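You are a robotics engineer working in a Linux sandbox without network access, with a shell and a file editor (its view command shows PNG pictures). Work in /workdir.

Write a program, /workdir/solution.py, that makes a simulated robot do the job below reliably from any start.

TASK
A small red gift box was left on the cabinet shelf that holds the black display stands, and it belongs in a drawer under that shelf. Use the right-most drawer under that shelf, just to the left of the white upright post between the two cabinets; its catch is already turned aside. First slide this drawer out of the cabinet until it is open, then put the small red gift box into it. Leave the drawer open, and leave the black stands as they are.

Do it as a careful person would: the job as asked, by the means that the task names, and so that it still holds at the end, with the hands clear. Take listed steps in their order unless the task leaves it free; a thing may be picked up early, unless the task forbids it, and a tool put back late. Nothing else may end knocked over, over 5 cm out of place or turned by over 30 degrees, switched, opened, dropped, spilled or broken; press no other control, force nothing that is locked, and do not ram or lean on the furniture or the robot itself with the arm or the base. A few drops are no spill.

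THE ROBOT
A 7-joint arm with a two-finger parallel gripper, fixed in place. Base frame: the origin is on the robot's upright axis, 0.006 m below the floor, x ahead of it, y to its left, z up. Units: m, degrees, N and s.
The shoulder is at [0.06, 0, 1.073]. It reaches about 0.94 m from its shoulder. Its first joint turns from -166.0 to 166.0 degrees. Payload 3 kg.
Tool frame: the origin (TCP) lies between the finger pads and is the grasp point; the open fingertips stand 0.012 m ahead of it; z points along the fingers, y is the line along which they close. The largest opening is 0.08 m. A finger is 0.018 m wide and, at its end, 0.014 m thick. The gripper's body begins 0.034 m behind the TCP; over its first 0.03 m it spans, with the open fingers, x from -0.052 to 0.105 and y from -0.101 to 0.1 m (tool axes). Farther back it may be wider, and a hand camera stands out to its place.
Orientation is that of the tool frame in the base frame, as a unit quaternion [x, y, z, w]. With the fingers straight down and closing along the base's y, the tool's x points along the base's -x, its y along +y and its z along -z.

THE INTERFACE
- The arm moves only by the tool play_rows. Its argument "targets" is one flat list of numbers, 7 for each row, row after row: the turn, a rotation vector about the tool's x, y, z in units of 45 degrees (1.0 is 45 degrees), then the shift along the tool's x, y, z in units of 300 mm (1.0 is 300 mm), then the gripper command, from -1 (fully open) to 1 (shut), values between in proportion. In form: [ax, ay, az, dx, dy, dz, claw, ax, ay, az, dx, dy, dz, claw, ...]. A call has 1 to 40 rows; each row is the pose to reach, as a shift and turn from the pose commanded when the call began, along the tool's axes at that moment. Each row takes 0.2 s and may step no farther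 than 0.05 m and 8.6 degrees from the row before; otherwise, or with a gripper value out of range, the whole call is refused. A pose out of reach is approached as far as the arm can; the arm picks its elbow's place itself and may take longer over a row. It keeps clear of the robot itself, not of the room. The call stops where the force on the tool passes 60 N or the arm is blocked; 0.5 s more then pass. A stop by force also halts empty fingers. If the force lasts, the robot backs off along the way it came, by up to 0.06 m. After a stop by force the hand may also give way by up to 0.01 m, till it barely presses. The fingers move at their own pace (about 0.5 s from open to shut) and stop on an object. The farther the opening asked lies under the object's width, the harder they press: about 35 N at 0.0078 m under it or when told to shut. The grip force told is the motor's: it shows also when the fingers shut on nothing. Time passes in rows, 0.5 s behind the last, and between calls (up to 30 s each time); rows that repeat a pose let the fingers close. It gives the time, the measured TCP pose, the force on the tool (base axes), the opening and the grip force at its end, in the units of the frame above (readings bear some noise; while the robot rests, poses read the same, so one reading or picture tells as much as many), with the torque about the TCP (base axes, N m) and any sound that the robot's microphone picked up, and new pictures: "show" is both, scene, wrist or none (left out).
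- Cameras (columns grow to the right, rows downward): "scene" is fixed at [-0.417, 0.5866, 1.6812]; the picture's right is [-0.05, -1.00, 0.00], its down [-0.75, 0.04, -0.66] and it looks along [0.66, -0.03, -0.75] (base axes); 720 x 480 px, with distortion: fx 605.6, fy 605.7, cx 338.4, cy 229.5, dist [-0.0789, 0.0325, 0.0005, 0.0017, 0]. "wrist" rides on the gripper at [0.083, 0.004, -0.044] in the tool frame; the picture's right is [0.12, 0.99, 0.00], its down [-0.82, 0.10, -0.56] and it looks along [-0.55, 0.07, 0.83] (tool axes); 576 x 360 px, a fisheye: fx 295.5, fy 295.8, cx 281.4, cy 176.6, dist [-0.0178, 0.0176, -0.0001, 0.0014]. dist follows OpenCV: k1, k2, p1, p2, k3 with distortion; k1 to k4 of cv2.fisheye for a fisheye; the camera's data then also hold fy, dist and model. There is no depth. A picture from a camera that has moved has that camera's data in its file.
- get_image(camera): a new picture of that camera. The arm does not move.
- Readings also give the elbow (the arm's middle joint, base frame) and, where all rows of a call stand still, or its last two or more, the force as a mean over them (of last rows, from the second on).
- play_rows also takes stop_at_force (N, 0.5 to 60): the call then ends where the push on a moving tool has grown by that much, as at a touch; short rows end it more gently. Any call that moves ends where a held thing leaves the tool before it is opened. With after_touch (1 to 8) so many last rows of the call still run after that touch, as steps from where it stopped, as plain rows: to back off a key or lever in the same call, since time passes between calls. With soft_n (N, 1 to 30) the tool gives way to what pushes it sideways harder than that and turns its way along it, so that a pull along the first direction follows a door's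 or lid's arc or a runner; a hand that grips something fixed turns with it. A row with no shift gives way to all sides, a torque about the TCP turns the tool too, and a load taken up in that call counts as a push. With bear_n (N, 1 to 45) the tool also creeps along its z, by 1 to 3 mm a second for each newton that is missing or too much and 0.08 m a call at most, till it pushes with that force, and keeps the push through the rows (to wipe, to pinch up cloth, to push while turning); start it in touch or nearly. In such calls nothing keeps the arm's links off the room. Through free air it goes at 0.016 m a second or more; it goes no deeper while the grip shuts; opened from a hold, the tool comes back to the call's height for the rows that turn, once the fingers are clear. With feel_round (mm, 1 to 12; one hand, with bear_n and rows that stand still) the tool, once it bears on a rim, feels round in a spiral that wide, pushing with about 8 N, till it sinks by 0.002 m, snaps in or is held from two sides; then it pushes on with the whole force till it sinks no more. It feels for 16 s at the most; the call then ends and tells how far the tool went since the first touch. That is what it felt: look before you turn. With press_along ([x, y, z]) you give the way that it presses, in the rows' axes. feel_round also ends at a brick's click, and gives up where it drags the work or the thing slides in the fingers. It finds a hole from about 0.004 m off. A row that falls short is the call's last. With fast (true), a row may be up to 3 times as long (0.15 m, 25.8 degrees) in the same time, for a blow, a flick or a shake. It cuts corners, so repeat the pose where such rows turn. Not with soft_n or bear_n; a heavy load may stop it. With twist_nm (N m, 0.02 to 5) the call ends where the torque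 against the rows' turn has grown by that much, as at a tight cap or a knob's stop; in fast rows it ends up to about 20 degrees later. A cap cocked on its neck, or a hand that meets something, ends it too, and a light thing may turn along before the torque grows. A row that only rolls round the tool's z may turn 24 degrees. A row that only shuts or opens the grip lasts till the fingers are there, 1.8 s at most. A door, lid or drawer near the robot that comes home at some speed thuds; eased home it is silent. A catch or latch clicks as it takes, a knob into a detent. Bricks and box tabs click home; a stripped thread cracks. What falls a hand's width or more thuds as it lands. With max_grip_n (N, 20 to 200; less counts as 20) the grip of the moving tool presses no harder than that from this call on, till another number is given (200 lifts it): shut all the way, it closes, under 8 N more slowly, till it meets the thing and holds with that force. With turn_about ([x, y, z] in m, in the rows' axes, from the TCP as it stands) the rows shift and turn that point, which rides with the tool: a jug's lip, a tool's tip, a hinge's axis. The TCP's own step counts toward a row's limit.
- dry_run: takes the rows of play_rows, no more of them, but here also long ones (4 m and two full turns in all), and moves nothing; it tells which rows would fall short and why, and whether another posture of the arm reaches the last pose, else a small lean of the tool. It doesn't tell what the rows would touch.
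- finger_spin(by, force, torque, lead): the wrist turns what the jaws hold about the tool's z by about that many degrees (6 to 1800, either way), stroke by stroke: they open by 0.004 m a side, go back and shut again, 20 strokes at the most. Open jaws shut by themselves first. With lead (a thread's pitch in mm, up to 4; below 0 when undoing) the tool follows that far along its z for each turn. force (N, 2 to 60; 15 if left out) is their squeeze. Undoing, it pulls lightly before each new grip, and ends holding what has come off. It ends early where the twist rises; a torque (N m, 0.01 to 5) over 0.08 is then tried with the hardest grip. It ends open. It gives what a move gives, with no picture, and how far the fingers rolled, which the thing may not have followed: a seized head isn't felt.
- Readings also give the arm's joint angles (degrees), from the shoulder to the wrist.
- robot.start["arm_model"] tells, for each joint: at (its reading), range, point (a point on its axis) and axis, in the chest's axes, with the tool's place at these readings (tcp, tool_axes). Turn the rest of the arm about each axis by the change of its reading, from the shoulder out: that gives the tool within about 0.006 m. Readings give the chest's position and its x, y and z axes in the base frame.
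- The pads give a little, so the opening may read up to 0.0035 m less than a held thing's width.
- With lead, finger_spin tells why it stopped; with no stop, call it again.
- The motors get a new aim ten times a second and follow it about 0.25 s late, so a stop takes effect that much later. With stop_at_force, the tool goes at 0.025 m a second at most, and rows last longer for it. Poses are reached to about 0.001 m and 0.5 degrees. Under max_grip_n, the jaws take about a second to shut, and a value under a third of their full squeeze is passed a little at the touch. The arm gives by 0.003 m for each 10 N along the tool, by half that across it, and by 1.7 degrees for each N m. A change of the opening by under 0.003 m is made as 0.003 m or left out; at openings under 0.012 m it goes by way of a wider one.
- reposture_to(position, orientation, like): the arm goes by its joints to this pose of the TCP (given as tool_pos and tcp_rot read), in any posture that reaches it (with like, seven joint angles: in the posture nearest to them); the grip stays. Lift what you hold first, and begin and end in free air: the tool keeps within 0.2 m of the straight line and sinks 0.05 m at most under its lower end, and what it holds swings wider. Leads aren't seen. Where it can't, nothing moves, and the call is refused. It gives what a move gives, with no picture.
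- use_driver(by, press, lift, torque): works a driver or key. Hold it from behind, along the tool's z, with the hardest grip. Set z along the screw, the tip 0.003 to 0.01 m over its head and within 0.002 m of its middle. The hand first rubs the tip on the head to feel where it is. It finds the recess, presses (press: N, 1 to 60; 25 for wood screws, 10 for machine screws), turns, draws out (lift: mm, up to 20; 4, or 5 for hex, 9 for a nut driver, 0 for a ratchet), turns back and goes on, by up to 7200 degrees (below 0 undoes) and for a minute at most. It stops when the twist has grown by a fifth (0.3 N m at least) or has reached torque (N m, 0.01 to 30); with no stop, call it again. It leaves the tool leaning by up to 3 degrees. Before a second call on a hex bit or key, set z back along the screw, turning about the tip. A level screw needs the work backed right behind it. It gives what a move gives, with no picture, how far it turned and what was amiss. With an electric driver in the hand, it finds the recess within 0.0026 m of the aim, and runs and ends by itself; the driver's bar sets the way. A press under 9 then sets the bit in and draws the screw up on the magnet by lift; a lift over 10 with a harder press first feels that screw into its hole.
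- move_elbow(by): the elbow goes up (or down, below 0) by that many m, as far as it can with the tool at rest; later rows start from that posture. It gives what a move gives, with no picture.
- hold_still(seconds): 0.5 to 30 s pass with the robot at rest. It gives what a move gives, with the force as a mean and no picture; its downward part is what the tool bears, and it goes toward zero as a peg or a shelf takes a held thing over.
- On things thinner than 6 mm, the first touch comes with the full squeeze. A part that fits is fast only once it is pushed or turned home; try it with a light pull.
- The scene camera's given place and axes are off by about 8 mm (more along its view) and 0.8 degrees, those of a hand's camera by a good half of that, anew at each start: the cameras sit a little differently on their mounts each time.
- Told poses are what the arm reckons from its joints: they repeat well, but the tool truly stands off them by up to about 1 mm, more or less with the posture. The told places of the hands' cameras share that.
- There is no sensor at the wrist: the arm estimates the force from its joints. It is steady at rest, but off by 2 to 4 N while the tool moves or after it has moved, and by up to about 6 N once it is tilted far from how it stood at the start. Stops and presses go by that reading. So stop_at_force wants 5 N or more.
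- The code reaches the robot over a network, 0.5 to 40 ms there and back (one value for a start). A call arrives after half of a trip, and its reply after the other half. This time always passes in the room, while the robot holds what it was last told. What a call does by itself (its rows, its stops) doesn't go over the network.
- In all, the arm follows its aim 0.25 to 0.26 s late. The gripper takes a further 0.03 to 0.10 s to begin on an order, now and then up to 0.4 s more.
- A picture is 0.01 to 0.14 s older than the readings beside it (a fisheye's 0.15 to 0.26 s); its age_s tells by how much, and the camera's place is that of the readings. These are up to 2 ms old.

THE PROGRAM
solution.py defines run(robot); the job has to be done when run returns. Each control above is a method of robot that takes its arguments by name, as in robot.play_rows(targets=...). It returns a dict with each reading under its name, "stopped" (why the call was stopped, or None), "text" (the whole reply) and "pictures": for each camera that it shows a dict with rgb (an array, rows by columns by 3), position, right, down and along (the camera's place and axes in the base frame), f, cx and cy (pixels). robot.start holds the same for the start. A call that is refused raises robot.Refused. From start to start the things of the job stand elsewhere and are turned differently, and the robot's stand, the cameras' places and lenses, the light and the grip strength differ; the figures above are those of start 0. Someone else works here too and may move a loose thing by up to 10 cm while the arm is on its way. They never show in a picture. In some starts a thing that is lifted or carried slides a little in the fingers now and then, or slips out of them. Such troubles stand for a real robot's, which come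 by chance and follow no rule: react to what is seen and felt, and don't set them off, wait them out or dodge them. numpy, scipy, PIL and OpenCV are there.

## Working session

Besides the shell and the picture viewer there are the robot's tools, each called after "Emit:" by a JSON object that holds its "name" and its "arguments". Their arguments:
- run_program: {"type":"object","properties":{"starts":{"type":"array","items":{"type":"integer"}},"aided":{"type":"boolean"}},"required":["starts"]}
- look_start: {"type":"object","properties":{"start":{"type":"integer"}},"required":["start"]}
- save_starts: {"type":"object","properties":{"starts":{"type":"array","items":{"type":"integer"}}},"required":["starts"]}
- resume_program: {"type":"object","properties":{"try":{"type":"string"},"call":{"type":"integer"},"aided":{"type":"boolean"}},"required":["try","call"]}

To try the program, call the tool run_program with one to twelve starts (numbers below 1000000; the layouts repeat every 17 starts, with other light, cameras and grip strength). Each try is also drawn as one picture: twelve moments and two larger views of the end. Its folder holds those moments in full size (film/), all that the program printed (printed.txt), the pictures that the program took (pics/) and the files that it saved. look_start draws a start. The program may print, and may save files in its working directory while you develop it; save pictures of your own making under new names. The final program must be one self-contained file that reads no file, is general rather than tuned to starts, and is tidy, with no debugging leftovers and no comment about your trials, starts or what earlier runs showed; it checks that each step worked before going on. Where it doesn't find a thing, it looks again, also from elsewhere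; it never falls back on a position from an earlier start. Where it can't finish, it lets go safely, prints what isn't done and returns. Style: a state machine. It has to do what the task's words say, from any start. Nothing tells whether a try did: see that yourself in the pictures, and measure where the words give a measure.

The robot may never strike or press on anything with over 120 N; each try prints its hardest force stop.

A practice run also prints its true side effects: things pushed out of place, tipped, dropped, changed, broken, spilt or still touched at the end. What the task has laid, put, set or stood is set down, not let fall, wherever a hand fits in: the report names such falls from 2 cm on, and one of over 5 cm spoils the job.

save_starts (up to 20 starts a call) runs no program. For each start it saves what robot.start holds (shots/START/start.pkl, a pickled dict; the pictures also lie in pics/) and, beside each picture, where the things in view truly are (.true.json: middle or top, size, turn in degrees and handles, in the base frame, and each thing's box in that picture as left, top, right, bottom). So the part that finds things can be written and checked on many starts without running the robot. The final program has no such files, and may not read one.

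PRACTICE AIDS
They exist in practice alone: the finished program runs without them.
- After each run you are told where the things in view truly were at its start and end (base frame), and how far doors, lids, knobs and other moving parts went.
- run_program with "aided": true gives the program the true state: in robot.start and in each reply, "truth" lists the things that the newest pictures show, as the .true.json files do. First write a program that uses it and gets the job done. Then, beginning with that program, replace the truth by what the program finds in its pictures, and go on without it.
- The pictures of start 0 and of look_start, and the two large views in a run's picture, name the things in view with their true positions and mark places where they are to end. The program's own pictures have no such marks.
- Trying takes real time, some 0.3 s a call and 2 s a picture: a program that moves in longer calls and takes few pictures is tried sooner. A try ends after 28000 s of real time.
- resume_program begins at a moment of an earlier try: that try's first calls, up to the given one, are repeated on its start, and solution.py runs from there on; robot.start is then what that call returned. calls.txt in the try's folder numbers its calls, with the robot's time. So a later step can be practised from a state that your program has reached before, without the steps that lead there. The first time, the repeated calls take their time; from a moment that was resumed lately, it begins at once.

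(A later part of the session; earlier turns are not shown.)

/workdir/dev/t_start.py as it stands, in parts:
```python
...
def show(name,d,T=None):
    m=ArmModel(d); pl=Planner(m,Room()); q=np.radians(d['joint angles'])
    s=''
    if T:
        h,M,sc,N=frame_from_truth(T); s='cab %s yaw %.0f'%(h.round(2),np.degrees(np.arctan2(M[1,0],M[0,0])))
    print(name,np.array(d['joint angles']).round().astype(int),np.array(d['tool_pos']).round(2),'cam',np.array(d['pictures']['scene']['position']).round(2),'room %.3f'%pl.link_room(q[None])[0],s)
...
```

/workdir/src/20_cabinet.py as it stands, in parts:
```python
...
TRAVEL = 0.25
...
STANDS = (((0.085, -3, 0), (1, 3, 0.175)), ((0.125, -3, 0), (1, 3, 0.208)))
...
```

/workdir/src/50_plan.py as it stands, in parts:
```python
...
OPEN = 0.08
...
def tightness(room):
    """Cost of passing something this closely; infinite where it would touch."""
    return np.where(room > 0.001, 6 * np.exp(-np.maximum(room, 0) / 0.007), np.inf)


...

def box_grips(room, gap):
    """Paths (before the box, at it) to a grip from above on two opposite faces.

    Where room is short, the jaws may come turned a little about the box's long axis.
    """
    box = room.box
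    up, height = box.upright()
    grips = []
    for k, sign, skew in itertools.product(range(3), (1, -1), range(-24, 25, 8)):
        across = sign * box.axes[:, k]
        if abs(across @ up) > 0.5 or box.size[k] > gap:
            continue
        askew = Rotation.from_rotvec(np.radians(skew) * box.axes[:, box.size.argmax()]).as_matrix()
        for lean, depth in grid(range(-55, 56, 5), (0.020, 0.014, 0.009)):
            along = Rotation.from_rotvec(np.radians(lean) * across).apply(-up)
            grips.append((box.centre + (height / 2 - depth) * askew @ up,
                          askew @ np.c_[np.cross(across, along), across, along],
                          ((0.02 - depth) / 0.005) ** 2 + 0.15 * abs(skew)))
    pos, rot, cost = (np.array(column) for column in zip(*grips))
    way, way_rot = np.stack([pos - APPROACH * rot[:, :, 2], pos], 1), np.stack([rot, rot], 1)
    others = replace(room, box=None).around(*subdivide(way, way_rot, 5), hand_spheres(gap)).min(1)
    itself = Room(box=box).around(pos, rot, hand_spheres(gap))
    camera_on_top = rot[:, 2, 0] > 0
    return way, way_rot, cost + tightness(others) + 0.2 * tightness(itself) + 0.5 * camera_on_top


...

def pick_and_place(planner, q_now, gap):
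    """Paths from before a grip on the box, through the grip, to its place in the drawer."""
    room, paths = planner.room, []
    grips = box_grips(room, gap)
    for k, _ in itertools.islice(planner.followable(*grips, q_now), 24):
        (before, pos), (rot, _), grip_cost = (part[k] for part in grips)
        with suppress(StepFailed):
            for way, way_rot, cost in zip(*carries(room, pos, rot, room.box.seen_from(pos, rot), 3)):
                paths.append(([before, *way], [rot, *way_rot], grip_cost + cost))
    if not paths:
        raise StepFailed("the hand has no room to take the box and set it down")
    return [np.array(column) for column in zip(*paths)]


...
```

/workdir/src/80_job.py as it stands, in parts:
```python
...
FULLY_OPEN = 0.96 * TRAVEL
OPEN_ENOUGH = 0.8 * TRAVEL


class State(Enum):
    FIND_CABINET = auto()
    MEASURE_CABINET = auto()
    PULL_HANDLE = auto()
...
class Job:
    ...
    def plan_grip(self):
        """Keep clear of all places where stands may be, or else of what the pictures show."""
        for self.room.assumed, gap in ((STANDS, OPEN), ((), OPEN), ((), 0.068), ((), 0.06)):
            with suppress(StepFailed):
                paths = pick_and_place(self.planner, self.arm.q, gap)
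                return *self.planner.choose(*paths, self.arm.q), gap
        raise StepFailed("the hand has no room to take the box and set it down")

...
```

```bash
cd /workdir && cat src/10_camera.py src/20_cabinet.py src/30_box.py src/40_kin.py
```

```text
# ------------------------------------------------------------------------------ cameras

@dataclass
class View:
    """A picture with its camera. The rows of axes are right, down and along."""
    camera: str
    rgb: np.ndarray
    usable: np.ndarray
    position: np.ndarray
    axes: np.ndarray
    focal: np.ndarray
    middle: np.ndarray
    dist: np.ndarray
    fisheye: bool

    @classmethod
    def of(cls, reply, camera):
        picture = reply["pictures"][camera]
        rgb = np.ascontiguousarray(picture["rgb"], np.uint8)
        axes = Rotation.from_matrix([picture[k] for k in ("right", "down", "along")])
        view = cls(camera, rgb, np.ones(rgb.shape[:2], np.uint8),
                   np.array(picture["position"], float), axes.as_matrix(),
                   np.array([picture["f"], picture.get("fy", picture["f"])]),
                   np.array([picture["cx"], picture["cy"]]),
                   np.array(picture.get("dist", np.zeros(5)), float),
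                   picture.get("model") == "fisheye")
        if camera == "wrist":
            view._mask_hand(reply)
        return view

    def _mask_hand(self, reply):
        """Leave out the rim of the lens, the fingers and the gripper's body."""
        columns, rows = np.meshgrid(*map(np.arange, self.usable.shape[::-1]))
        self.usable[np.hypot(columns - self.middle[0], rows - self.middle[1]) > 1.03 * self.focal[0]] = 0
        rot = Rotation.from_quat(reply["tcp_rot"]).as_matrix()
        side = reply["finger_gap"] / 2
        parts = [np.vstack([grid((-0.014, 0.014), (side - 0.004, side + 0.019), (0.016,)),
                            grid((-0.016, 0.016), (side - 0.004, side + 0.036), (-0.036,))])]
        parts += [grid((-0.01, 0.026), (y, y + 0.035), (-0.05, -0.029)) for y in (0, 0.035, 0.07)]
        for part, mirror in itertools.product(parts, (1, -1)):
            outline = self.project(reply["tool_pos"] + (part * (1, mirror, 1)) @ rot.T)
            cv2.fillConvexPoly(self.usable, cv2.convexHull(outline.astype(np.int32)), 0)

    def remounted(self, error):
        """The same picture with the camera shifted and turned (radians) in its own axes."""
        return replace(self, position=self.position + error[:3] @ self.axes,
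                       axes=Rotation.from_rotvec(error[3:]).as_matrix().T @ self.axes)

    def project(self, points):
        """Pixels of base-frame points; what the lens cannot see lands far outside."""
        x, y, z = np.moveaxis((points - self.position) @ self.axes.T, -1, 0)
        d = self.dist
        if self.fisheye:
            radius = np.hypot(x, y) + 1e-12
            angle = np.arctan2(radius, z)
            gain = angle * np.polyval([*d[::-1], 1], np.minimum(angle, 1.3) ** 2) / radius
            return np.stack([x * gain, y * gain], -1) * self.focal + self.middle
        x, y = x / np.maximum(z, 1e-4), y / np.maximum(z, 1e-4)
        r2 = x * x + y * y
        gain = np.polyval([d[4], d[1], d[0], 1], r2)
        flat = np.stack([x * gain + 2 * d[2] * x * y + d[3] * (r2 + 2 * x * x),
                         y * gain + 2 * d[3] * x * y + d[2] * (r2 + 2 * y * y)], -1)
        return np.where(r2[..., None] < 1.2, flat, 9.0) * self.focal + self.middle

    def rays(self, pixels):
        (fx, fy), (cx, cy) = self.focal, self.middle
        matrix = np.array([[fx, 0, cx], [0, fy, cy], [0, 0, 1]])
        undistort = cv2.fisheye.undistortPoints if self.fisheye else cv2.undistortPoints
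        flat = undistort(np.array(pixels, float).reshape(-1, 1, 2), matrix, self.dist)[:, 0]
        return unit(np.c_[flat, np.ones(len(flat))] @ self.axes)

    @cached_property
    def light(self):
        """Brightness in the red channel, in which rust stains stay lighter than black trim."""
        return cv2.GaussianBlur(self.rgb[..., 0].astype(np.float32), (0, 0), 0.7)

    @cached_property
    def redness(self):
        """From 0 for grey to about 255 for pure red, nearly the same in light and shade."""
        rgb = cv2.GaussianBlur(self.rgb.astype(np.float32), (0, 0), 0.7)
        return 255 * np.maximum(rgb[..., 0] - rgb[..., 1:].max(2), 0) / (rgb[..., 0] + 30)

    def shows(self, pixels):
        return sample(self.usable, pixels, cv2.INTER_NEAREST) > 0

    def trace(self, image, points, along, across, reach):
        """Look across edges, up to reach away, for the place where the image's value drops."""
        pixels = self.project(points)
        tangent, onward = (unit(self.project(points + 1e-3 * unit(step)) - pixels)
                           for step in (along, across))
        normal = tangent[:, ::-1] * (1, -1)
        normal *= np.sign((onward * normal).sum(1, keepdims=True))
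        steps = np.arange(-24, 24.1, 0.5)
        probes = pixels[:, None] + steps[:, None] * normal[:, None]
        profile = np.mean([sample(image, probes + t * tangent[:, None]) for t in (-2, 0, 2)], 0)
        drop = (profile[:, :-4] - profile[:, 4:]) * self.shows(probes[:, 4:] + 3 * normal[:, None])
        steps = steps[2:-2]

        width = np.clip(reach * self.focal[0] / np.linalg.norm(points - self.position, axis=1), 2.5, 24)
        peak = (drop >= np.roll(drop, 1, 1)) & (drop >= np.roll(drop, -1, 1))
        merit = peak * drop * np.maximum(1 - (steps / width[:, None]) ** 2, 0)
        rows, k = np.arange(len(points)), merit[:, 1:-1].argmax(1) + 1
        before, top, after = (drop[rows, k + offset] for offset in (-1, 0, 1))
        between = np.clip((after - before) / np.maximum(2 * top - before - after, 1e-6), -1, 1) / 4
        in_sight = self.shows(pixels)
        found = in_sight & (merit[rows, k] > 0) & (top > 0.12 * (profile[rows, k + 2] + 25))
        spots = pixels + normal * (steps[k] + between)[:, None]
        return Trace(in_sight.sum(), found, normal[found], spots[found])


@dataclass
class Trace:
    """Where a picture shows the edge points of a model."""
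    in_sight: int
    found: np.ndarray
    normals: np.ndarray
    spots: np.ndarray

    def misses(self, pixels):
        return ((pixels[self.found] - self.spots) * self.normals).sum(1)

    def matches(self, pixels, tolerance):
        return int((np.abs(self.misses(pixels)) < tolerance).sum())


def sample(image, pixels, mode=cv2.INTER_LINEAR):
    """Image values at pixels (..., 2), zero outside the image."""
    flat = np.asarray(pixels, np.float32).reshape(-1, 2)
    padded = np.vstack([flat, np.zeros((1024 - len(flat) % 1024, 2), np.float32)])
    values = cv2.remap(image, padded.reshape(-1, 1024, 2), None, mode)
    return values.reshape(len(padded), -1)[:len(flat)].reshape(pixels.shape[:-1] + image.shape[2:])


# -------------------------------------------------------------------------- the cabinet

HANDLE_HEIGHT, HANDLE_THICKNESS = 0.90, 0.016
TRAVEL = 0.25
SHELF_Z = 0.115
FRONT_X, FRONT_BACK_X, FRONT_HALF, FRONT_LOW, FRONT_TOP = 0.025, 0.040, 0.14, -0.062, 0.0755
TRAY_X, TRAY_BACK_X, TRAY_HALF, TRAY_FLOOR, TRAY_TOP = 0.050, 0.283, 0.116, -0.052, 0.045

# Parts of the shelf's space to keep out of: all of it, as high as a box whose place is
# unknown, or only where the low front and the high back prongs of the stands may be.
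WHOLE_SHELF = (((0.0, -3, SHELF_Z), (1, 3, 0.4)),)
BOX_HIGH = (((0.0, -3, SHELF_Z), (1, 3, 0.225)),)
STANDS = (((0.085, -3, 0), (1, 3, 0.175)), ((0.125, -3, 0), (1, 3, 0.208)))


@dataclass
class Cabinet:
    origin: np.ndarray
    yaw: float
    scale: float
    opening: float = 0.0

    @property
    def axes(self):
        return turn("z", self.yaw)

    def at(self, nominal):
        """Base-frame position of nominal cabinet coordinates."""
        return self.origin + self.scale * np.asarray(nominal, float) @ self.axes.T

    def in_drawer(self, nominal):
        """The same for coordinates that slide with the drawer."""
        return self.at(np.asarray(nominal, float) - (self.opening, 0, 0))

    def nominal(self, points):
        return (points - self.origin) @ self.axes / self.scale

    def drawer_blocks(self):
        wall = TRAY_HALF + 0.01
        return np.array([
            [(FRONT_X, -FRONT_HALF, FRONT_LOW), (FRONT_BACK_X, FRONT_HALF, FRONT_TOP)],
            [(FRONT_BACK_X, -wall, FRONT_LOW), (TRAY_X, wall, TRAY_TOP)],
            [(FRONT_BACK_X, -wall, FRONT_LOW), (TRAY_BACK_X, -TRAY_HALF, TRAY_TOP)],
            [(FRONT_BACK_X, TRAY_HALF, FRONT_LOW), (TRAY_BACK_X, wall, TRAY_TOP)],
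            [(FRONT_BACK_X, -wall, FRONT_LOW), (TRAY_BACK_X, wall, TRAY_FLOOR)],
            [(-0.003, -0.035, -0.008), (FRONT_X, 0.035, 0.008)]]) - (self.opening, 0, 0)

    def blocks(self):
        """The furniture as (low corner, high corner) blocks in nominal coordinates."""
        return np.concatenate([self.drawer_blocks(), [
            [(FRONT_X, -3, -2), (1, 3, SHELF_Z)],           # body
            [(0.013, -3, FRONT_TOP), (0.04, 3, 0.12)],      # black rail
            [(-0.008, -0.07, 0.086), (0.02, -0.03, 0.106)],  # tab of the turned catch
            [(0.006, -0.07, 0.086), (0.02, 0.012, 0.106)],  # its arm
            [(-0.008, 0.25, -0.01), (0.03, 3, 0.106)],      # handles and catches to the left
            [(-0.008, -3, -0.01), (0.03, -0.3, 0.106)],     # and to the right
            [(0.018, -3, -2), (1, -0.139, 3)],              # post and long cabinet
            [(0.03, 0.286, 0), (1, 3, 3)],                  # glass doors
            [(0.065, -3, 0.394), (1, 3, 3)],                # upper shelf and what it holds
            [(0.0, -3, 0.66), (1, 3, 3)],                   # top frame
            [(0.3, -3, -2), (1, 3, 3)],                     # back wall
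            [(-3, -3, -2), (-1.1, 3, 0.25)]]])              # seats across the aisle


# ------------------------------------------------------------------------- the gift box

BOX_SIZE = np.array([0.04, 0.05, 0.10])
CORNERS = grid(*[(-0.5, 0.5)] * 3)


@dataclass
class Box:
    centre: np.ndarray
    axes: np.ndarray
    size: np.ndarray

    def at(self, fractions):
        return self.centre + (fractions * self.size) @ self.axes.T

    def distance(self, points):
        block = np.array([[-self.size / 2, self.size / 2]])
        return block_distance((points - self.centre) @ self.axes, block)

    def moved(self, pos, rot):
        return Box(pos + rot @ self.centre, rot @ self.axes, self.size)

    def seen_from(self, pos, rot):
        return self.moved(-rot.T @ pos, rot.T)

    def upright(self):
        """The box's axis that points most nearly up, and the height along it."""
        k = np.argmax(np.abs(self.axes[2]))
        return self.axes[:, k] * np.sign(self.axes[2, k]), self.size[k]


# --------------------------------------------------------------------------- kinematics

# Spheres (x, y, z, radius) that cover the hand without its fingers, in tool axes.
HAND_SPHERES = np.array(
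    [(0, y, -0.053, 0.022) for y in np.linspace(-0.081, 0.081, 7)]
    + [(0, y, -0.082, 0.030) for y in (-0.074, -0.037, 0, 0.037, 0.074)]
    + [(0, -0.064, -0.120, 0.028), (0, 0.076, -0.108, 0.024), (0, 0, -0.130, 0.048)]
    + [(0.088, 0, -0.051, 0.022), (0.050, 0, -0.070, 0.012)]
    + [(-0.040, y, z, 0.015) for y in (-0.011, 0.011) for z in (-0.045, -0.068)])

# The robot's own stand, foot and camera mast as (low corner, high corner) in the base frame.
ROBOT_BLOCKS = np.array([
    [(-0.23, -0.16, 0.00), (0.18, 0.23, 0.745)],
    [(-0.10, -0.09, 0.70), (0.14, 0.09, 0.88)],
    [(-0.20, 0.14, 0.70), (-0.14, 0.20, 1.60)],
    [(-0.25, 0.08, 1.50), (-0.07, 0.29, 1.64)]])


def finger_spheres(gap):
    side = gap / 2
    return np.array([(0, sign * (side + out), z, r) for sign in (-1, 1) for out, z, r in
                     ((0.007, 0.003, 0.010), (0.011, -0.012, 0.011), (0.016, -0.027, 0.012))])


def block_distance(points, blocks):
    """Signed distance from points (..., 3) to the nearest axis-aligned block."""
    columns = np.ascontiguousarray(np.moveaxis(points, -1, 0))
    nearest = np.inf
    for low, high in blocks:
        x, y, z = (np.maximum(a - column, column - b) for column, a, b in zip(columns, low, high))
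        outside = np.sqrt(sum(np.maximum(beyond, 0) ** 2 for beyond in (x, y, z)))
        nearest = np.minimum(nearest, outside + np.minimum(np.maximum(np.maximum(x, y), z), 0))
    return nearest


class ArmModel:
    """Kinematics for many postures at once; joint angles are rows of radians."""

    def __init__(self, start):
        model = start["arm_model"]
        chest, origin = np.array(start["chest axes"]), np.array(start["chest position"])
        self.zero = np.radians(model["at"])
        self.low, self.high = np.radians(model["range"]).T
        self.points = origin + np.array(model["point"]) @ chest
        self.axes = unit(np.array(model["axis"]) @ chest)
        self.tcp = origin + np.array(model["tcp"]) @ chest
        self.tool = Rotation.from_matrix((np.array(model["tool_axes"]) @ chest).T).as_matrix()
        self.shoulder = self.points[0]
        p, a = self.points, self.axes
        spheres = (
            [(0, p[0] - d * UP, 0.068) for d in (0.07, 0.14, 0.21)]
            + [(1, p[1] + d * a[1], 0.064) for d in (-0.07, 0.0, 0.07)]
            + [(1, p[1] + d * a[2], 0.064) for d in (0.09, 0.17, 0.25)]
            + [(3, p[3] + d * a[3], 0.060) for d in (-0.055, 0.055)]
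            + [(4, p[4] - d * a[4], 0.060) for d in (0.30, 0.22)]
            + [(4, p[4] - d * a[4] + s * a[5], r) for d, s, r in
               ((0.16, 0.055, 0.045), (0.08, 0.09, 0.036), (0.0, 0.08, 0.052), (0.0, 0.0, 0.055))]
            + [(5, p[6] + d * a[6], 0.050) for d in (-0.085, -0.145)])
        self.links, self.centres, self.radii = (np.array(column) for column in zip(*spheres))
        self.trunk = self.links <= 1
        self.wrist = np.linalg.norm(self.centres - p[4], axis=1) < 0.15

    def _chain(self, q):
        """Rotation and shift of each link against the model's posture."""
        rot, shift = np.tile(np.eye(3), (len(q), 1, 1)), np.zeros((len(q), 3))
        rots, shifts = [], []
        for angle, axis, point in zip((q - self.zero).T, self.axes, self.points):
            cross = np.cross(np.eye(3), axis)
            step = (np.eye(3) + np.sin(angle)[:, None, None] * cross
                    + (1 - np.cos(angle))[:, None, None] * (cross @ cross))
            shift = shift + np.einsum("nij,nj->ni", rot, point - step @ point)
            rot = rot @ step
            rots.append(rot)
            shifts.append(shift)
        return np.stack(rots, 1), np.stack(shifts, 1)

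    def body(self, q):
        """TCP positions, tool axes and the centres of the arm's spheres."""
        rots, shifts = self._chain(q)
        centres = np.einsum("nkij,kj->nki", rots[:, self.links], self.centres)
        return (rots[:, 6] @ self.tcp + shifts[:, 6], rots[:, 6] @ self.tool,
                centres + shifts[:, self.links])

    def joint_room(self, q):
        """Degrees left to the nearest joint limit."""
        return np.degrees(np.minimum(q - self.low, self.high - q).min(-1))

    def solve(self, pos, rot, seeds, rounds=30):
        """Damped least-squares inverse kinematics; also tells which postures arrived."""
        q = np.array(seeds, float)
        for _ in range(rounds):
            rots, shifts = self._chain(q)
            tcp = rots[:, 6] @ self.tcp + shifts[:, 6]
            twist = Rotation.from_matrix(rot @ (rots[:, 6] @ self.tool).transpose(0, 2, 1))
            error = np.hstack([pos - tcp, 0.3 * twist.as_rotvec()])
            arrived = np.linalg.norm(error, axis=1) < 5e-4
            if arrived.all():
                break
            axes = np.einsum("nkij,kj->nki", rots, self.axes)
            points = np.einsum("nkij,kj->nki", rots, self.points) + shifts
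            jac_t = np.concatenate([np.cross(axes, tcp[:, None] - points), 0.3 * axes], 2)
            normal = jac_t.transpose(0, 2, 1) @ jac_t + 2e-4 * np.eye(6)
            step = (jac_t @ np.linalg.solve(normal, error[..., None]))[..., 0]
            step /= np.maximum(1, np.abs(step).max(1, keepdims=True) / 0.4)
            q = np.clip(q + step, self.low, self.high)
        return q, arrived
```

```bash
cd /workdir && cat src/70_see_cabinet.py src/72_see_box.py src/74_see_clutter.py; cat dev/t_rp.py dev/t_clear.py dev/lib.py dev/sumry.py dev/notes.py dev/plan_all.py dev/t_coarse.py
```

```text
# ------------------------------------------------------------------ finding the cabinet

# Light-to-dark edges of the cabinet: two ends, the step onto the dark side, the side from
# which the edge can be seen, and the number of points to test.
FRONT, ABOVE = (-1, 0, 0), (0, 0, 1)
EDGES = [
    # lower and upper edge of the black rail, on the short and on the long cabinet
    ((0.0167, -0.13, 0.0772), (0.0167, 0.70, 0.0772), (0, 0, 0.018), FRONT, 30),
    ((0.0294, -0.13, 0.1174), (0.0294, 0.50, 0.1174), (-0.012, 0, -0.008), ABOVE, 24),
    ((0.0167, -0.23, 0.0772), (0.0167, -0.6, 0.0772), (0, 0, 0.018), FRONT, 10),
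    ((0.0294, -0.23, 0.1174), (0.0294, -0.6, 0.1174), (-0.012, 0, -0.008), ABOVE, 10),
    # the ends of both rails at the white post, and the black strip on the post
    ((0.0162, -0.1396, 0.084), (0.0162, -0.1396, 0.111), (0, 0.02, 0), FRONT, 8),
    ((0.0261, -0.2129, 0.084), (0.0261, -0.2129, 0.111), (0, -0.03, 0), FRONT, 4),
    ((0.0240, -0.1915, -0.045), (0.0240, -0.1915, 0.3), (0, -0.005, 0), FRONT, 10),
    ((0.0240, -0.1996, -0.045), (0.0240, -0.1996, 0.3), (0, 0.005, 0), FRONT, 10),
    # black dividers between the drawers
    ((0.0250, 0.1377, -0.055), (0.0250, 0.1377, 0.05), (0, 0.010, 0), FRONT, 10),
    ((0.0273, 0.1564, -0.055), (0.0273, 0.1564, 0.05), (0, -0.010, 0), FRONT, 10),
    ((0.0257, 0.4336, -0.055), (0.0257, 0.4336, 0.05), (0, 0.010, 0), FRONT, 6),
    ((0.0263, 0.4504, -0.055), (0.0263, 0.4504, 0.05), (0, -0.010, 0), FRONT, 6),
    # the board under the drawers
    ((0.0270, -0.13, -0.0838), (0.0270, 0.50, -0.0838), (0, 0, -0.012), FRONT, 14)]
EDGE_OF = np.repeat(np.arange(len(EDGES)), [edge[4] for edge in EDGES])
EDGE_POINTS = np.vstack([np.linspace(a, b, count) for a, b, _, _, count in EDGES])
EDGE_ALONG = unit([np.subtract(b, a) for a, b, *_ in EDGES])[EDGE_OF]
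EDGE_DARK, EDGE_FACING = (np.array([edge[k] for edge in EDGES])[EDGE_OF] for k in (2, 3))

# How far the cameras may sit from their told place (m) and axes (radians).
MOUNT_DOUBT = {"wrist": np.array([0.004, 0.004, 0.007, 0.007, 0.007, 0.007]),
               "scene": np.array([0.007, 0.007, 0.012, 0.012, 0.012, 0.012])}


def contrast(view, poses, points, dark):
    """How well edges stand out, for cabinet poses given as rows (yaw, depth, side, scale)."""
    yaw, depth, side, scale = poses.T[..., None].astype(np.float32)
    cos, sin = np.cos(np.radians(yaw)), np.sin(np.radians(yaw))
    levels, shown = [], True
    for x, y, z in ((points - dark).T, (points + dark).T):
        x, y, z = depth + scale * x, side + scale * y, scale * (HANDLE_HEIGHT + z)
        pixels = view.project(np.stack([cos * x - sin * y, sin * x + cos * y, z], -1))
        levels.append(np.log(sample(view.light, pixels) + 10))
        shown = shown & view.shows(pixels)
    return ((np.clip((levels[0] - levels[1]) / 0.7, -1, 1) - 0.2) * shown).sum(1)


def cabinet_guesses(view):
    """Search one picture for the cabinet, wherever it stands within the arm's reach."""
    rail = np.vstack([grid((a[0],), np.linspace(-0.8, 0.9, 24), (a[2],)) for a, *_ in EDGES[:2]])
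    rail_dark = np.repeat([edge[2] for edge in EDGES[:2]], 24, 0)
    sides = grid((0,), (0,), np.arange(-0.8, 0.8, 0.007), (0,))
    guesses = []
    for scale in np.linspace(0.91, 1.09, 7):
        fronts = grid(range(0, 360, 2), np.arange(0.3, 0.95, 0.012), (0,), (scale,))
        fronts = fronts[np.argsort(-contrast(view, fronts, rail, rail_dark))[:12]]
        poses = (fronts[:, None] + sides).reshape(-1, 4)
        score = contrast(view, poses, EDGE_POINTS, EDGE_DARK)
        for _ in range(3):
            yaw, depth, side, _ = poses[np.argmax(score)]
            origin = turn("z", yaw) @ (depth, side, scale * HANDLE_HEIGHT)
            guesses.append((score.max(), Cabinet(origin, yaw, scale)))
            score[np.abs(poses[:, 2] - side) < 0.04] = -np.inf
    return [cabinet for _, cabinet in sorted(guesses, key=lambda guess: -guess[0])[:12]]


def search_cabinet(views):
    fits = [fit_cabinet(guess, views) for view in views for guess in cabinet_guesses(view)]
    return max(fits, key=lambda fit: fit.merit)


@dataclass
class Fit:
    """A fitted thing, with the edge points in sight and those matched in each picture."""
    thing: object
    in_sight: list
    matches: list
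    mounts: dict = None

    @property
    def agreement(self):
        return sum(self.matches) / (sum(self.in_sight) + 3)

    @property
    def newest_agreement(self):
        return self.matches[-1] / (self.in_sight[-1] + 3)

    @property
    def merit(self):
        return sum(self.matches) * self.agreement


def fit_cabinet(guess, views):
    """Fit the cabinet and the cameras' mounting errors to the edges in uncorrected pictures."""
    def unpack(x):
        cabinet = replace(guess, origin=guess.origin + 0.05 * x[:3], yaw=guess.yaw + 5 * x[3],
                          scale=guess.scale + 0.05 * x[4])
        return cabinet, {"wrist": x[5:11] * MOUNT_DOUBT["wrist"],
                         "scene": x[11:] * MOUNT_DOUBT["scene"]}

    def pixels(x):
        cabinet, mounts = unpack(x)
        return [view.remounted(mounts[view.camera]).project(cabinet.at(EDGE_POINTS[faces]))
                for view, faces in zip(views, facing)]

    def misses(x):
        return np.concatenate([trace.misses(p) for trace, p in zip(traces, pixels(x))])

    def priors(x):
        cabinet, _ = unpack(x)
        return np.r_[x, (cabinet.origin[2] - cabinet.scale * HANDLE_HEIGHT) / 0.008]

    facing = [(unit(guess.nominal(view.position) - EDGE_POINTS) * EDGE_FACING).sum(1) > 0.1
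              for view in views]
    x = np.zeros(17)
    for reach in (0.03, 0.022, 0.015, 0.01, 0.006, 0.004):
        cabinet, mounts = unpack(x)
        traces = [view.remounted(mounts[view.camera]).trace(
            view.light, cabinet.at(EDGE_POINTS[faces]), EDGE_ALONG[faces] @ cabinet.axes.T,
            EDGE_DARK[faces] @ cabinet.axes.T, reach) for view, faces in zip(views, facing)]
        x = robust_step(misses, priors, x, 150 * reach)
    cabinet, mounts = unpack(x)
    return Fit(cabinet, [trace.in_sight for trace in traces],
               [trace.matches(p, 1.0) for trace, p in zip(traces, pixels(x))], mounts)


def drawer_opening(cabinet, views):
    """How far the drawer is out, from the white top of its front against its dark inside."""
    openings = np.arange(0, TRAVEL + 0.02, 0.001)
    out = openings[:, None, None] * (1, 0, 0)
    rim = grid((FRONT_BACK_X,), np.linspace(-0.11, 0.11, 23), (FRONT_TOP,)) - out
    drop = 0
    for view in views:
        white, dark = (view.project(cabinet.at(rim + (step, 0, 0))) for step in (-0.0015, 0.0015))
        whiteness = view.rgb.min(2).astype(np.float32)
        drop += ((sample(whiteness, white) - sample(whiteness, dark))
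                 * view.shows(white) * view.shows(2 * dark - white)).sum(1)
    if openings[np.argmax(drop)] > 0.035:
        return openings[np.argmax(drop)]

    # The top lies under the rail: take the depth at which the front's stains coincide.
    front = grid((FRONT_X,), np.arange(-0.125, 0.125, 0.0015), np.arange(-0.035, 0.04, 0.0015))
    beside_handle, stains = front[np.abs(front[:, 1]) > 0.055], []
    for view in views:
        pixels = view.project(cabinet.at(beside_handle - out[:40]))
        specks = np.clip(1 - view.light / (cv2.GaussianBlur(view.light, (0, 0), 2) + 1), 0, 0.15)
        seen = sample(specks, pixels) * view.shows(pixels)
        stains.append(unit(seen - seen.mean(1, keepdims=True)))
    return openings[np.argmax(sum((a * b).sum(1) for a, b in itertools.combinations(stains, 2)))]


# ---------------------------------------------------------------------- finding the box

def outline(box, eye):
    """Points on the box's silhouette as fractions of its size, with their edges' axes."""
    seen_from = (eye - box.centre) @ box.axes / box.size
    points, along = [], []
    for k, a, b in itertools.product(range(3), (-0.5, 0.5), (-0.5, 0.5)):
        if (seen_from[k - 2] / a > 1) != (seen_from[k - 1] / b > 1):
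            for t in np.linspace(-0.42, 0.42, int(box.size[k] / 0.005)):
                points.append(np.roll((t, a, b), k))
                along.append(np.eye(3)[k])
    return np.reshape(points, (-1, 3)), np.reshape(along, (-1, 3))


def fit_box(guess, views, shift=0.02, swing=0.3, size=0.0):
    """Fit the box to red outlines. The doubts (m, radians, share) may be given per box axis."""
    def unpack(x):
        return Box(guess.centre + guess.axes @ (shift * x[:3]),
                   guess.axes @ Rotation.from_rotvec(swing * x[3:6]).as_matrix(),
                   guess.size * np.exp(size * np.clip(x[6:], -5, 5)))

    def pixels(x):
        box = unpack(x)
        return [view.project(box.at(points)) for view, (points, _) in zip(views, outlines)]

    def misses(x):
        return np.concatenate([trace.misses(p) for trace, p in zip(traces, pixels(x))])

    x = np.zeros(9)
    for reach in (0.02, 0.014, 0.009, 0.006, 0.004, 0.004):
        box = unpack(x)
        outlines = [outline(box, view.position) for view in views]
        traces = [view.trace(view.redness, box.at(points), along @ box.axes.T,
                             (points * (1 - along)) @ box.axes.T, reach)
                  for view, (points, along) in zip(views, outlines)]
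        x = robust_step(misses, lambda x: x, x, 250 * reach)
    return Fit(unpack(x), [trace.in_sight for trace in traces],
               [trace.matches(p, 1.5) for trace, p in zip(traces, pixels(x))])


def red_places(views, places):
    """Middles of the lumps among the places that look red in all pictures, reddest first."""
    seen = [(view, view.project(places)) for view in views]
    shown = np.array([view.shows(pixels) for view, pixels in seen])
    red = np.where(shown, [sample(view.redness, pixels) for view, pixels in seen], 255).min(0)
    red[shown.sum(0) < max(2, len(views) / 2)] = 0
    for _ in range(3):
        if red.max() < 70:
            return
        middle = places[np.argmax(red)]
        for _ in range(3):
            near = np.linalg.norm(places - middle, axis=1) < 0.07
            middle = np.average(places[near], axis=0, weights=red[near] ** 6)
        red[near] = 0
        yield middle


def search_box(cabinet, views, low, high):
    """Fits of a box that rests on any face within a nominal block, the best one first."""
    places = cabinet.at(grid(*(np.arange(a, b, 0.008) for a, b in zip(low, high))))
    fits = [fit_box(Box(middle, turn("z", yaw), np.roll(BOX_SIZE, face) * cabinet.scale),
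                    views, swing=np.array([0.1, 0.1, 0.4]), size=0.03)
            for middle in red_places(views, places) for face in range(3) for yaw in range(0, 180, 30)]
    return [fit for fit in sorted(fits, key=lambda fit: -fit.merit) if fit.agreement > 0.55
            and np.allclose(np.sort(fit.thing.size), BOX_SIZE * cabinet.scale, rtol=0.15)
            and block_distance(cabinet.nominal(fit.thing.centre), [(low, high)]) < 0]


def box_in_hand(held, view, pos, rot):
    """Where a pinched box sits in tool axes now; it can only slide and swing between the pads."""
    closing = np.abs(held.axes[1]) > 0.7
    fits = []
    for drop, tilt in grid((0, 0.008, 0.016, 0.024), (0, -15, 15, -30, 30)):
        guess = held.moved(-drop * rot[2], np.eye(3)).moved(pos, rot @ turn("y", tilt))
        fits.append(fit_box(guess, [view], np.where(closing, 0.002, 0.008), np.where(closing, 0.1, 0.02)))
        if fits[0].agreement > 0.8:
            break
    best = max(fits, key=lambda fit: fit.merit)
    return best.thing.seen_from(pos, rot) if best.agreement > 0.55 else held


# ----------------------------------------------------------------- finding other things

def stereo_points(left, right, target):
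    """Points on the sharp edges that two pictures both show around a target."""
    baseline = right.position - left.position
    across = unit(baseline)
    down = unit(np.cross(target - left.position, across))
    axes = np.array([across, down, np.cross(across, down)])
    focal, span = 230.0, 192
    pixels = np.stack(np.meshgrid(np.arange(-230.0 - span, 230), np.arange(-200.0, 200)), -1)
    offsets, images, shown = [], [], []
    for view in (left, right):
        x, _, z = axes @ (target - view.position)
        offsets.append(np.array([focal * x / z + (span / 2 if view is right else 0), 0]))
        rays = np.dstack([(pixels + offsets[-1]) / focal, np.ones(pixels.shape[:2])]) @ axes
        seen = view.project(view.position + rays)
        shown.append(cv2.erode(view.shows(seen).astype(np.uint8), np.ones((7, 7))))
        images.append(sample(cv2.GaussianBlur(view.rgb, (0, 0), 0.8), seen))
    matcher = cv2.StereoSGBM_create(0, span, 5, 400, 2400, disp12MaxDiff=1, uniquenessRatio=15,
                                    speckleWindowSize=120, speckleRange=2, mode=cv2.STEREO_SGBM_MODE_HH)
    shift = matcher.compute(*images) / 16
    disparity = shift + offsets[0][0] - offsets[1][0]
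    sharp = np.abs(cv2.Sobel(np.log(images[0] + np.float32(20)), -1, 1, 0)).max(2) > 0.3
    good = (shift > 0) & (disparity > 8) & sharp & (shown[0] > 0)
    rays = np.c_[pixels[good] + offsets[0], np.full(good.sum(), focal)] @ axes
    return left.position + rays * np.linalg.norm(baseline) / disparity[good, None]


def things_on_shelf(cabinet, box, views):
    """Points on whatever else stands on the shelf, from pictures taken along a line."""
    clouds = []
    for left, right in zip(views, views[1:]):
        points = stereo_points(left, right, box.centre + 0.04 * UP)
        nominal = cabinet.nominal(points)
        inside = ((nominal > (0.025, -0.13, SHELF_Z + 0.015)) & (nominal < (0.28, 0.3, 0.38))).all(1)
        clouds.append(points[inside & (box.distance(points) > 0.018)])
    points = np.vstack(clouds)
    votes = sum(cKDTree(cloud).query(points, k=[4])[0][:, 0] < 0.006 for cloud in clouds)
    points = 0.003 * np.unique(np.round(points[votes >= 2] / 0.003), axis=0)
    # What is tall may go on beyond the pictures.
    tall = points[cabinet.nominal(points)[:, 2] > 0.27]
    return np.vstack([points] + [tall + rise * UP for rise in (0.03, 0.06, 0.09)])


def things_in_tray(cabinet, views):
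    """Points over those parts of the drawer's floor that no picture shows as bare wood."""
    def tint(view, nominal):
        smooth = cv2.GaussianBlur(view.rgb.astype(np.float32), (0, 0), 1.5)
        return np.diff(np.log(sample(smooth, view.project(cabinet.in_drawer(nominal))) + 2))

    def in_sight(view, nominal):
        eye = cabinet.nominal(view.position) + (cabinet.opening, 0, 0)
        sight_lines = nominal + np.linspace(0.03, 0.6, 30)[:, None, None] * (eye - nominal)
        clear = block_distance(sight_lines - (cabinet.opening, 0, 0), cabinet.blocks()).min(0) > 0
        return clear & view.shows(view.project(cabinet.in_drawer(nominal)))

    depths = np.arange(TRAY_X + 0.008, TRAY_BACK_X, 0.006)
    floor = grid(depths, np.linspace(0.008 - TRAY_HALF, TRAY_HALF - 0.008, 37), (TRAY_FLOOR,))
    walls = grid(depths, (-TRAY_HALF, TRAY_HALF), (0.015, 0.03))
    bare = np.zeros(len(floor), bool)
    for view in views:
        if in_sight(view, walls).any():
            wood = np.median(tint(view, walls[in_sight(view, walls)]), 0)
            bare |= in_sight(view, floor) & (np.abs(tint(view, floor) - wood) < (0.12, 0.3)).all(1)
    bare = cv2.medianBlur(bare.reshape(len(depths), -1).astype(np.uint8), 3).ravel() > 0
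    return cabinet.in_drawer(np.vstack([floor[~bare] + (0, 0, z) for z in (0.01, 0.03, 0.05)]))


from t_clear import *
import t_clear
for d in sorted(glob.glob('/workdir/runs/'+sys.argv[1])):
    L=rlog(d); c,b,P,T,m,n=pickle.load(open(d+'/room.pkl','rb')); R.start=L[0][2]; j=Job(R); j.room.cabinet=Cabinet(**c); j.room.in_tray=cKDTree(T); j.arm.q=np.radians(L[n-1][2]['joint angles'])
    t_clear.stands=lambda c:cKDTree(P)
    print(d[-8:],*plan(j,Box(**b)),'depth %.3f'%(b['centre'][2]+Box(**b).upright()[1]/2-j.plan_grip()[0][1][0][2]),flush=True)
from plan_all import *
NAMES='front wallF wallR wallL floor handle body rail tab arm hl hr post glass upper top back aisle st1 st2'.split()
def worst(room,p,r,sph):
    c=room.cabinet; C=p[:,None]+sph[:,:3]@r.transpose(0,2,1)
    D=np.array([block_distance(c.nominal(C),[b])*c.scale-sph[:,3] for b in [*c.blocks(),*STANDS]]+[room.in_tray.query(C)[0]-sph[:,3]])
    b,k,s=np.unravel_index(D.argmin(),D.shape); return '%.0f %s@%d s%d'%(1000*D.min(),(NAMES+['purse'])[b],k,s)
def stands(c):
    P=[grid(np.arange(.1,.17,.005),np.arange(y-.072,y+.072,.005),(.13,)) for y in(0,.19)]+[grid((x,x+.008),(y-.04,y-.03,y+.03,y+.04),np.arange(.13,z,.004)) for y in(0,.19) for x,z in((.105,.165),(.15,.2))]
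    return cKDTree(c.at(np.vstack(P)))
def plan(j,box):
    j.room.on_shelf=stands(j.cabinet)
    room=j.room; c=j.cabinet; room.box,room.assumed=box,STANDS; t=time.process_time(); note=''
    w,q,gap=j.plan_grip(); note=('' if room.assumed else 'NOSTANDS')
    p,r=(a[0] for a in subdivide(np.array([[x[0] for x in w]]),np.array([[x[1] for x in w]]),10)); held=box.seen_from(*w[1]); z=c.axes.T@w[1][1][:,2]
    return 'gap %.3f skew %.0f yaw %.0f pitch %.0f'%(gap,np.degrees(np.arccos(min(1,np.abs(held.axes[1]).max()))),np.degrees(np.arctan2(z[1],z[0])),np.degrees(np.arcsin(-z[2]))),'| in',worst(room,p[:11],r[:11],hand_spheres(.08)),'| carry',worst(room,p[11:],r[11:],hand_spheres(.07)),'| load',worst(room,p[20:-2],r[20:-2],box_spheres(held)),c.nominal(w[-1][0])[:2],note,'%.0fs'%(time.process_time()-t)
if __name__=='__main__':
  for st in map(int,sys.argv[1:]):
    j,box=setup(st); c=j.cabinet; c.opening=.25; j.room.in_tray=purses(c)
    print(st,c.nominal(box.centre)[:2],*plan(j,box),flush=True)
import glob,pickle,json,sys,time
for f in sorted(glob.glob('/workdir/src/[0-8]*.py')): exec(compile(open(f).read(),f,'exec'),globals())
np.set_printoptions(precision=3,suppress=True,linewidth=220)
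def load(s): return pickle.load(open(f'/workdir/shots/{s}/start.pkl','rb'))
def truth(s): return json.load(open(f'/workdir/shots/{s}/pics/000_scene.true.json'))['things']+json.load(open(f'/workdir/shots/{s}/pics/000_wrist.true.json'))['things']
def frame_from_truth(T):
    N={t['name']:t for t in T if 'centre' in t}
    dr=N['short cabinet fourth drawer']; a=-unit(dr['axis']); h=np.array(dr['handles'][0])+a*dr['now']
    M=np.array([a,np.cross(UP,a),UP]).T
    return h,M,dr['shut_open'][1]/0.25,N
RUNS=sorted(glob.glob('/workdir/runs/00[89]_start*'),key=lambda d:int(d.split('start')[1]))
def rlog(d): return pickle.load(open(d+'/log.pkl','rb'))
def tagged(L,tag,cam='wrist'): return [r for n,k,r in L if any(a[0]==tag for a in r.get('notes',[])) and cam in r.get('pictures',{})]
def true_cab(T):
    ds=[t for t in T if t['name']=='short cabinet fourth drawer' and 'now' in t]
    if not ds: return None
    t=ds[0]; a=-unit(t['axis']); s=t['shut_open'][1]/0.25
    return Cabinet(np.array(t['handles'][0])+a*t['now'],np.degrees(np.arctan2(a[1],a[0])),s,t['now']/s)
def true_box(T):
    for t in T:
        if t['name']=='gift box': return Box(np.array(t['centre']),turn('z',t['yaw']),np.array(t['size']))
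def montage(ims,c,name='/workdir/dev/w.png',scale=1):
    ims=list(ims)
    while len(ims)%c: ims.append(ims[0]*0)
    m=np.vstack([np.hstack(ims[i:i+c]) for i in range(0,len(ims),c)])
    cv2.imwrite(name,cv2.resize(m,None,fx=scale,fy=scale,interpolation=cv2.INTER_AREA)[...,::-1] if m.ndim==3 else m)
import glob,pickle,sys
for d in sorted(glob.glob('/workdir/runs/'+sys.argv[1]+'/log.pkl')):
    out=[]
    for i,(n,k,r) in enumerate(pickle.load(open(d,'rb'))):
        for l in r.get('text','').split('\n'):
            if any(w in l for w in('lean','touch','sound','heard','short','thud')) : out.append('%d %s'%(i,l[:90]))
        if r.get('stopped') and 'changed by as much' not in r['stopped']: out.append('%d %s'%(i,r['stopped'][:60]))
    print(d.split('/')[-2],open(d[:-7]+'trace.txt').read().count('REFUSED'),out)

def _wrap_state(name):
    fn=getattr(Job,name)
    def g(self,*a,**k):
        LOG.note(name.upper(),'cpu %.1f'%_tm.process_time()); r=fn(self,*a,**k)
        c=self.cabinet
        if name in('measure_cabinet','find_cabinet','pull_handle','check_drawer'): LOG.note('cab',c.origin,round(c.yaw,2),round(c.scale,4),round(c.opening,4),self.mount)
        if name=='find_box':
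            LOG.note('box',self.room.box.centre,c.nominal(self.room.box.centre),self.room.box.size,self.room.on_shelf.n)
            _pk.dump((vars(c),vars(self.room.box),self.room.on_shelf.data,self.room.in_tray.data,self.mount,len(LOG.log)),open('room.pkl','wb'))
        return r
    setattr(Job,name,g)
for _s in State:
    if _s is not State.DONE: _wrap_state(_s.name.lower())
from lib import *
import builtins
def purses(c): return cKDTree(c.in_drawer(np.vstack([grid(np.linspace(.06,.27,30),np.linspace(-0.005,.11,20),(-.04,-.02,0))])))
class FakeArm:
    def __init__(s,d,pl):
        s.pl=pl; s.q=np.radians(d['joint angles']); s.gap=.08; s.notes=[]; s.up()
    def up(s): p,r,_=s.pl.model.body(s.q[None]); s.pos,s.rot=p[0],r[0]
    def travel(s,q):
        if s.pl.link_room(s.q[None]).min()<-.01:
            sh=s.pl.way_into_the_open(s.q,hand_spheres(.08)); s.follow([(s.pos,s.rot),(s.pos+sh,s.rot)]); s.notes.append('EASE%.0f'%(1000*s.pl.clearances(s.q[None],hand_spheres(.08)).min()))
        t=time.process_time(); R=[s.q]+s.pl.route(s.q,q,hand_spheres(s.gap)); t=time.process_time()-t
        Q=np.vstack([np.linspace(a,b,40) for a,b in zip(R,R[1:])]); P,Ro,_=s.pl.model.body(Q)
        L=np.linalg.norm(np.diff(P,axis=0),axis=1).sum()-np.linalg.norm(P[-1]-P[0])
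        s.notes.append('%d/%.2f/%.0f%s'%(len(R)-1,L,1000*s.pl.room.around(P,Ro,hand_spheres(s.gap)).min(),'' if t<3 else '(%.0fs)'%t)); s.q=q; s.up()
    def follow(s,way):
        p,r=subdivide(np.array([[w[0] for w in way]]),np.array([[w[1] for w in way]]),4)
        for k in range(p.shape[1]): s.q=s.pl.model.solve(p[:,k],r[:,k],s.q[None])[0][0]
        s.up()
class R: Refused=KeyError
def setup(st):
    d=load(st); R.start=d; j=Job(R); h,M,s,N=frame_from_truth(truth(st)); t=N['gift box']
    j.arm=FakeArm(d,j.planner); j.add_picture=lambda:None; j.newest=lambda n:None
    j.room.cabinet=Cabinet(h,np.degrees(np.arctan2(M[1,0],M[0,0])),s)
    return j,Box(np.array(t['centre']),turn('z',t['yaw']),np.array(t['size']))
if __name__=='__main__':
  for st in map(int,sys.argv[1:]):
    try: j,box=setup(st)
    except KeyError: print(st,'no truth'); continue
    a=j.arm; c=j.cabinet; room=j.room
    try:
        room.doubt=.015; j.look((-0.30, 0.05, 0.32), (0.03, 0.05, 0.08)); j.look_at_front(); room.doubt=0
        w=j.begin(handle_pulls(room)); a.follow(w); c.opening=-c.nominal(w[2][0])[0]; a.notes.append('PULL %.2f'%c.opening)
        j.look_into_drawer()
        if c.opening<.24: a.follow(j.begin(front_pulls(room))); c.opening=.25; j.look_into_drawer()
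        room.in_tray=purses(c)
        a.follow(j.aim((-0.21, 0.0, 0.33), (0.07, 0.0, 0.21), (0, 0.2, 0)))
        room.box,room.assumed=box,STANDS
        w,q,gap=j.plan_grip(); a.travel(q)
        a.follow(w+[(w[-1][0]+.1*UP,w[-1][1])]); room.box=box.seen_from(*w[1]).moved(*w[-1]); j.look_into_drawer()
    except StepFailed as e: a.notes.append('FAIL %s'%e)
    print(st,*a.notes,flush=True)
from lib import *
import os
ss=eval(sys.argv[1]); rise=[]
for s in ss:
    st=load(s); c=true_cab(truth(s)); t=time.process_time()
    V=[View.of(st,'scene'),View.of(st,'wrist')]; f=search_cabinet(V); g=fit_cabinet(c,V)
    rise.append(c.origin[2]-0.9*c.scale)
    e=c.nominal(f.cabinet.origin)
    print(s,(e*1000).round(),'%.1f %.3f | %d %.2f | true %d %.2f | %.1fs'%((f.cabinet.yaw-c.yaw+180)%360-180,f.cabinet.scale-c.scale,f.matches,f.agreement,g.matches,g.agreement,time.process_time()-t),'BAD' if np.linalg.norm(e)>0.05 else '',flush=True)
print(np.min(rise),np.mean(rise),np.max(rise))
```

```bash
cd /workdir/dev && export OMP_NUM_THREADS=1 OPENBLAS_NUM_THREADS=1 && python3 - <<'E'
import re
p='/workdir/src/50_plan.py'; s=open(p).read()
s=s.replace('''def box_grips(room, gap):
    """Paths (before the box, at it) to a grip from above on two opposite faces.

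    Where room is short, the jaws may come turned a little about the box's long axis.
    """''','''def box_grips(room, gap, max_skew):
    """Paths (before the box, at it) to a grip from above on two opposite faces.

    The jaws may come turned about the box's long axis by up to max_skew.
    """''')
s=s.replace("range(-24, 25, 8)):","range(-max_skew, max_skew + 1, 8)):")
s=s.replace("tightness(others) + 0.2 * tightness(itself) + 0.5 * camera_on_top","tightness(others) + 0.1 * tightness(itself) + 0.5 * camera_on_top")
s=s.replace("def pick_and_place(planner, q_now, gap):","def pick_and_place(planner, q_now, gap, max_skew):")
s=s.replace("grips = box_grips(room, gap)","grips = box_grips(room, gap, max_skew)")
open(p,'w').write(s)
p='/workdir/src/80_job.py'; s=open(p).read()
s=s.replace('''        """Keep clear of all places where stands may be, or else of what the pictures show."""
        for self.room.assumed, gap in ((STANDS, OPEN), ((), OPEN), ((), 0.068), ((), 0.06)):
            with suppress(StepFailed):
                paths = pick_and_place(self.planner, self.arm.q, gap)
''','''        for assumed, gap, max_skew in WAYS_TO_GRIP:
            self.room.assumed = assumed
            with suppress(StepFailed):
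                paths = pick_and_place(self.planner, self.arm.q, gap, max_skew)
''')
s=s.replace('''OPEN_ENOUGH = 0.8 * TRAVEL
''','''OPEN_ENOUGH = 0.8 * TRAVEL

# From the roomiest to the tightest: the space to keep out of besides what the pictures
# show, the opening of the jaws, and how far askew they may come.
WAYS_TO_GRIP = ((STANDS, OPEN, 0), ((), OPEN, 24), ((), 0.068, 24), ((), 0.06, 24))
''')
open(p,'w').write(s)
E
(python3 t_rp.py '01[24]*' > a.txt 2>&1 &) ; python3 t_clear.py $(seq 0 16); sleep 1; cat a.txt
```

```text
0 [0.081 0.139] gap 0.080 skew 0 yaw -2 pitch 40 | in 11 st1@10 s21 | carry 11 tab@56 s21 | load -15 st1@0 s24 [-0.06 -0.05]  4s
1 [0.047 0.194] gap 0.080 skew 0 yaw 55 pitch 60 | in 13 st1@10 s21 | carry 11 wallR@59 s0 | load 8 st1@11 s24 [-0.1  -0.07]  3s
2 [0.021 0.159] gap 0.080 skew 0 yaw 10 pitch 70 | in 39 glass@10 s6 | carry 14 wallR@59 s0 | load 23 wallR@46 s0 [-0.09 -0.06]  4s
3 [0.048 0.047] gap 0.080 skew 0 yaw -22 pitch 70 | in 13 st1@10 s24 | carry 14 front@59 s0 | load 8 st1@0 s0 [-0.09 -0.06]  4s
4 [0.059 0.168] gap 0.080 skew 0 yaw 4 pitch 65 | in 9 glass@10 s6 | carry 9 glass@0 s6 | load 4 st1@0 s18 [-0.08 -0.06]  3s
5 [0.038 0.089] gap 0.080 skew 0 yaw -42 pitch 60 | in 17 st1@10 s21 | carry 19 arm@58 s0 | load 16 st1@0 s6 [-0.08 -0.06]  4s
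6 [0.072 0.072] gap 0.080 skew 0 yaw 24 pitch 60 | in 15 st1@10 s21 | carry 14 purse@59 s15 | load -17 st1@0 s6 [-0.08 -0.06]  3s
7 [0.05  0.108] gap 0.080 skew 0 yaw -20 pitch 65 | in 18 st1@10 s24 | carry 17 purse@59 s15 | load 8 st1@0 s24 [-0.08 -0.06]  3s
8 [0.054 0.188] gap 0.080 skew 0 yaw 56 pitch 40 | in 14 st1@10 s24 | carry 11 tab@56 s21 | load -1 st1@0 s6 [-0.06 -0.05]  3s
9 [0.043 0.158] gap 0.080 skew 0 yaw 56 pitch 55 | in 10 upper@0 s12 | carry 7 front@59 s6 | load 9 st1@17 s18 [-0.09 -0.06]  3s
10 [0.047 0.077] gap 0.080 skew 0 yaw 35 pitch 65 | in 9 st1@10 s21 | carry 13 front@59 s0 | load 6 st1@16 s0 [-0.09 -0.06]  4s
11 [0.048 0.05 ] gap 0.080 skew 0 yaw -33 pitch 70 | in 14 st1@10 s24 | carry 18 wallR@59 s0 | load 7 st1@0 s0 [-0.09 -0.06]  3s
12 [0.063 0.159] gap 0.080 skew 0 yaw 1 pitch 65 | in 14 st1@10 s21 | carry 13 purse@59 s15 | load -3 st1@0 s24 [-0.08 -0.06]  3s
13 [0.059 0.042] gap 0.080 skew 0 yaw -37 pitch 45 | in 13 st1@10 s21 | carry 12 front@59 s11 | load -6 st1@0 s18 [-0.07 -0.06]  3s
14 [0.07  0.162] gap 0.080 skew 0 yaw 11 pitch 65 | in 11 st1@10 s21 | carry 11 upper@9 s14 | load -13 st1@0 s24 [-0.09 -0.06]  3s
15 [0.062 0.072] gap 0.080 skew 0 yaw -15 pitch 65 | in 11 st1@10 s24 | carry 15 st1@0 s24 | load -3 st1@0 s24 [-0.09 -0.06]  3s
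16 [0.046 0.183] gap 0.080 skew 0 yaw 13 pitch 65 | in 11 glass@10 s6 | carry 11 glass@0 s6 | load 13 st1@13 s18 [-0.09 -0.06]  3s
start100 gap 0.080 skew 0 yaw -15 pitch 68 | in 14 st1@10 s24 | carry 18 st1@0 s24 | load -3 st1@0 s24 [-0.088 -0.06 ]  12s depth 0.020
start103 gap 0.080 skew 0 yaw 60 pitch 56 | in 16 st1@10 s21 | carry 14 wallR@59 s0 | load 9 st1@11 s24 [-0.1  -0.07]  5s depth 0.014
start107 gap 0.080 skew 0 yaw -49 pitch 58 | in 12 st1@10 s21 | carry 17 st1@0 s21 | load 18 st1@16 s18 [-0.079 -0.06 ]  5s depth 0.020
start109 gap 0.080 skew 0 yaw -24 pitch 66 | in 17 st1@10 s24 | carry 18 purse@59 s15 | load 9 st1@0 s24 [-0.089 -0.06 ]  4s depth 0.020
```

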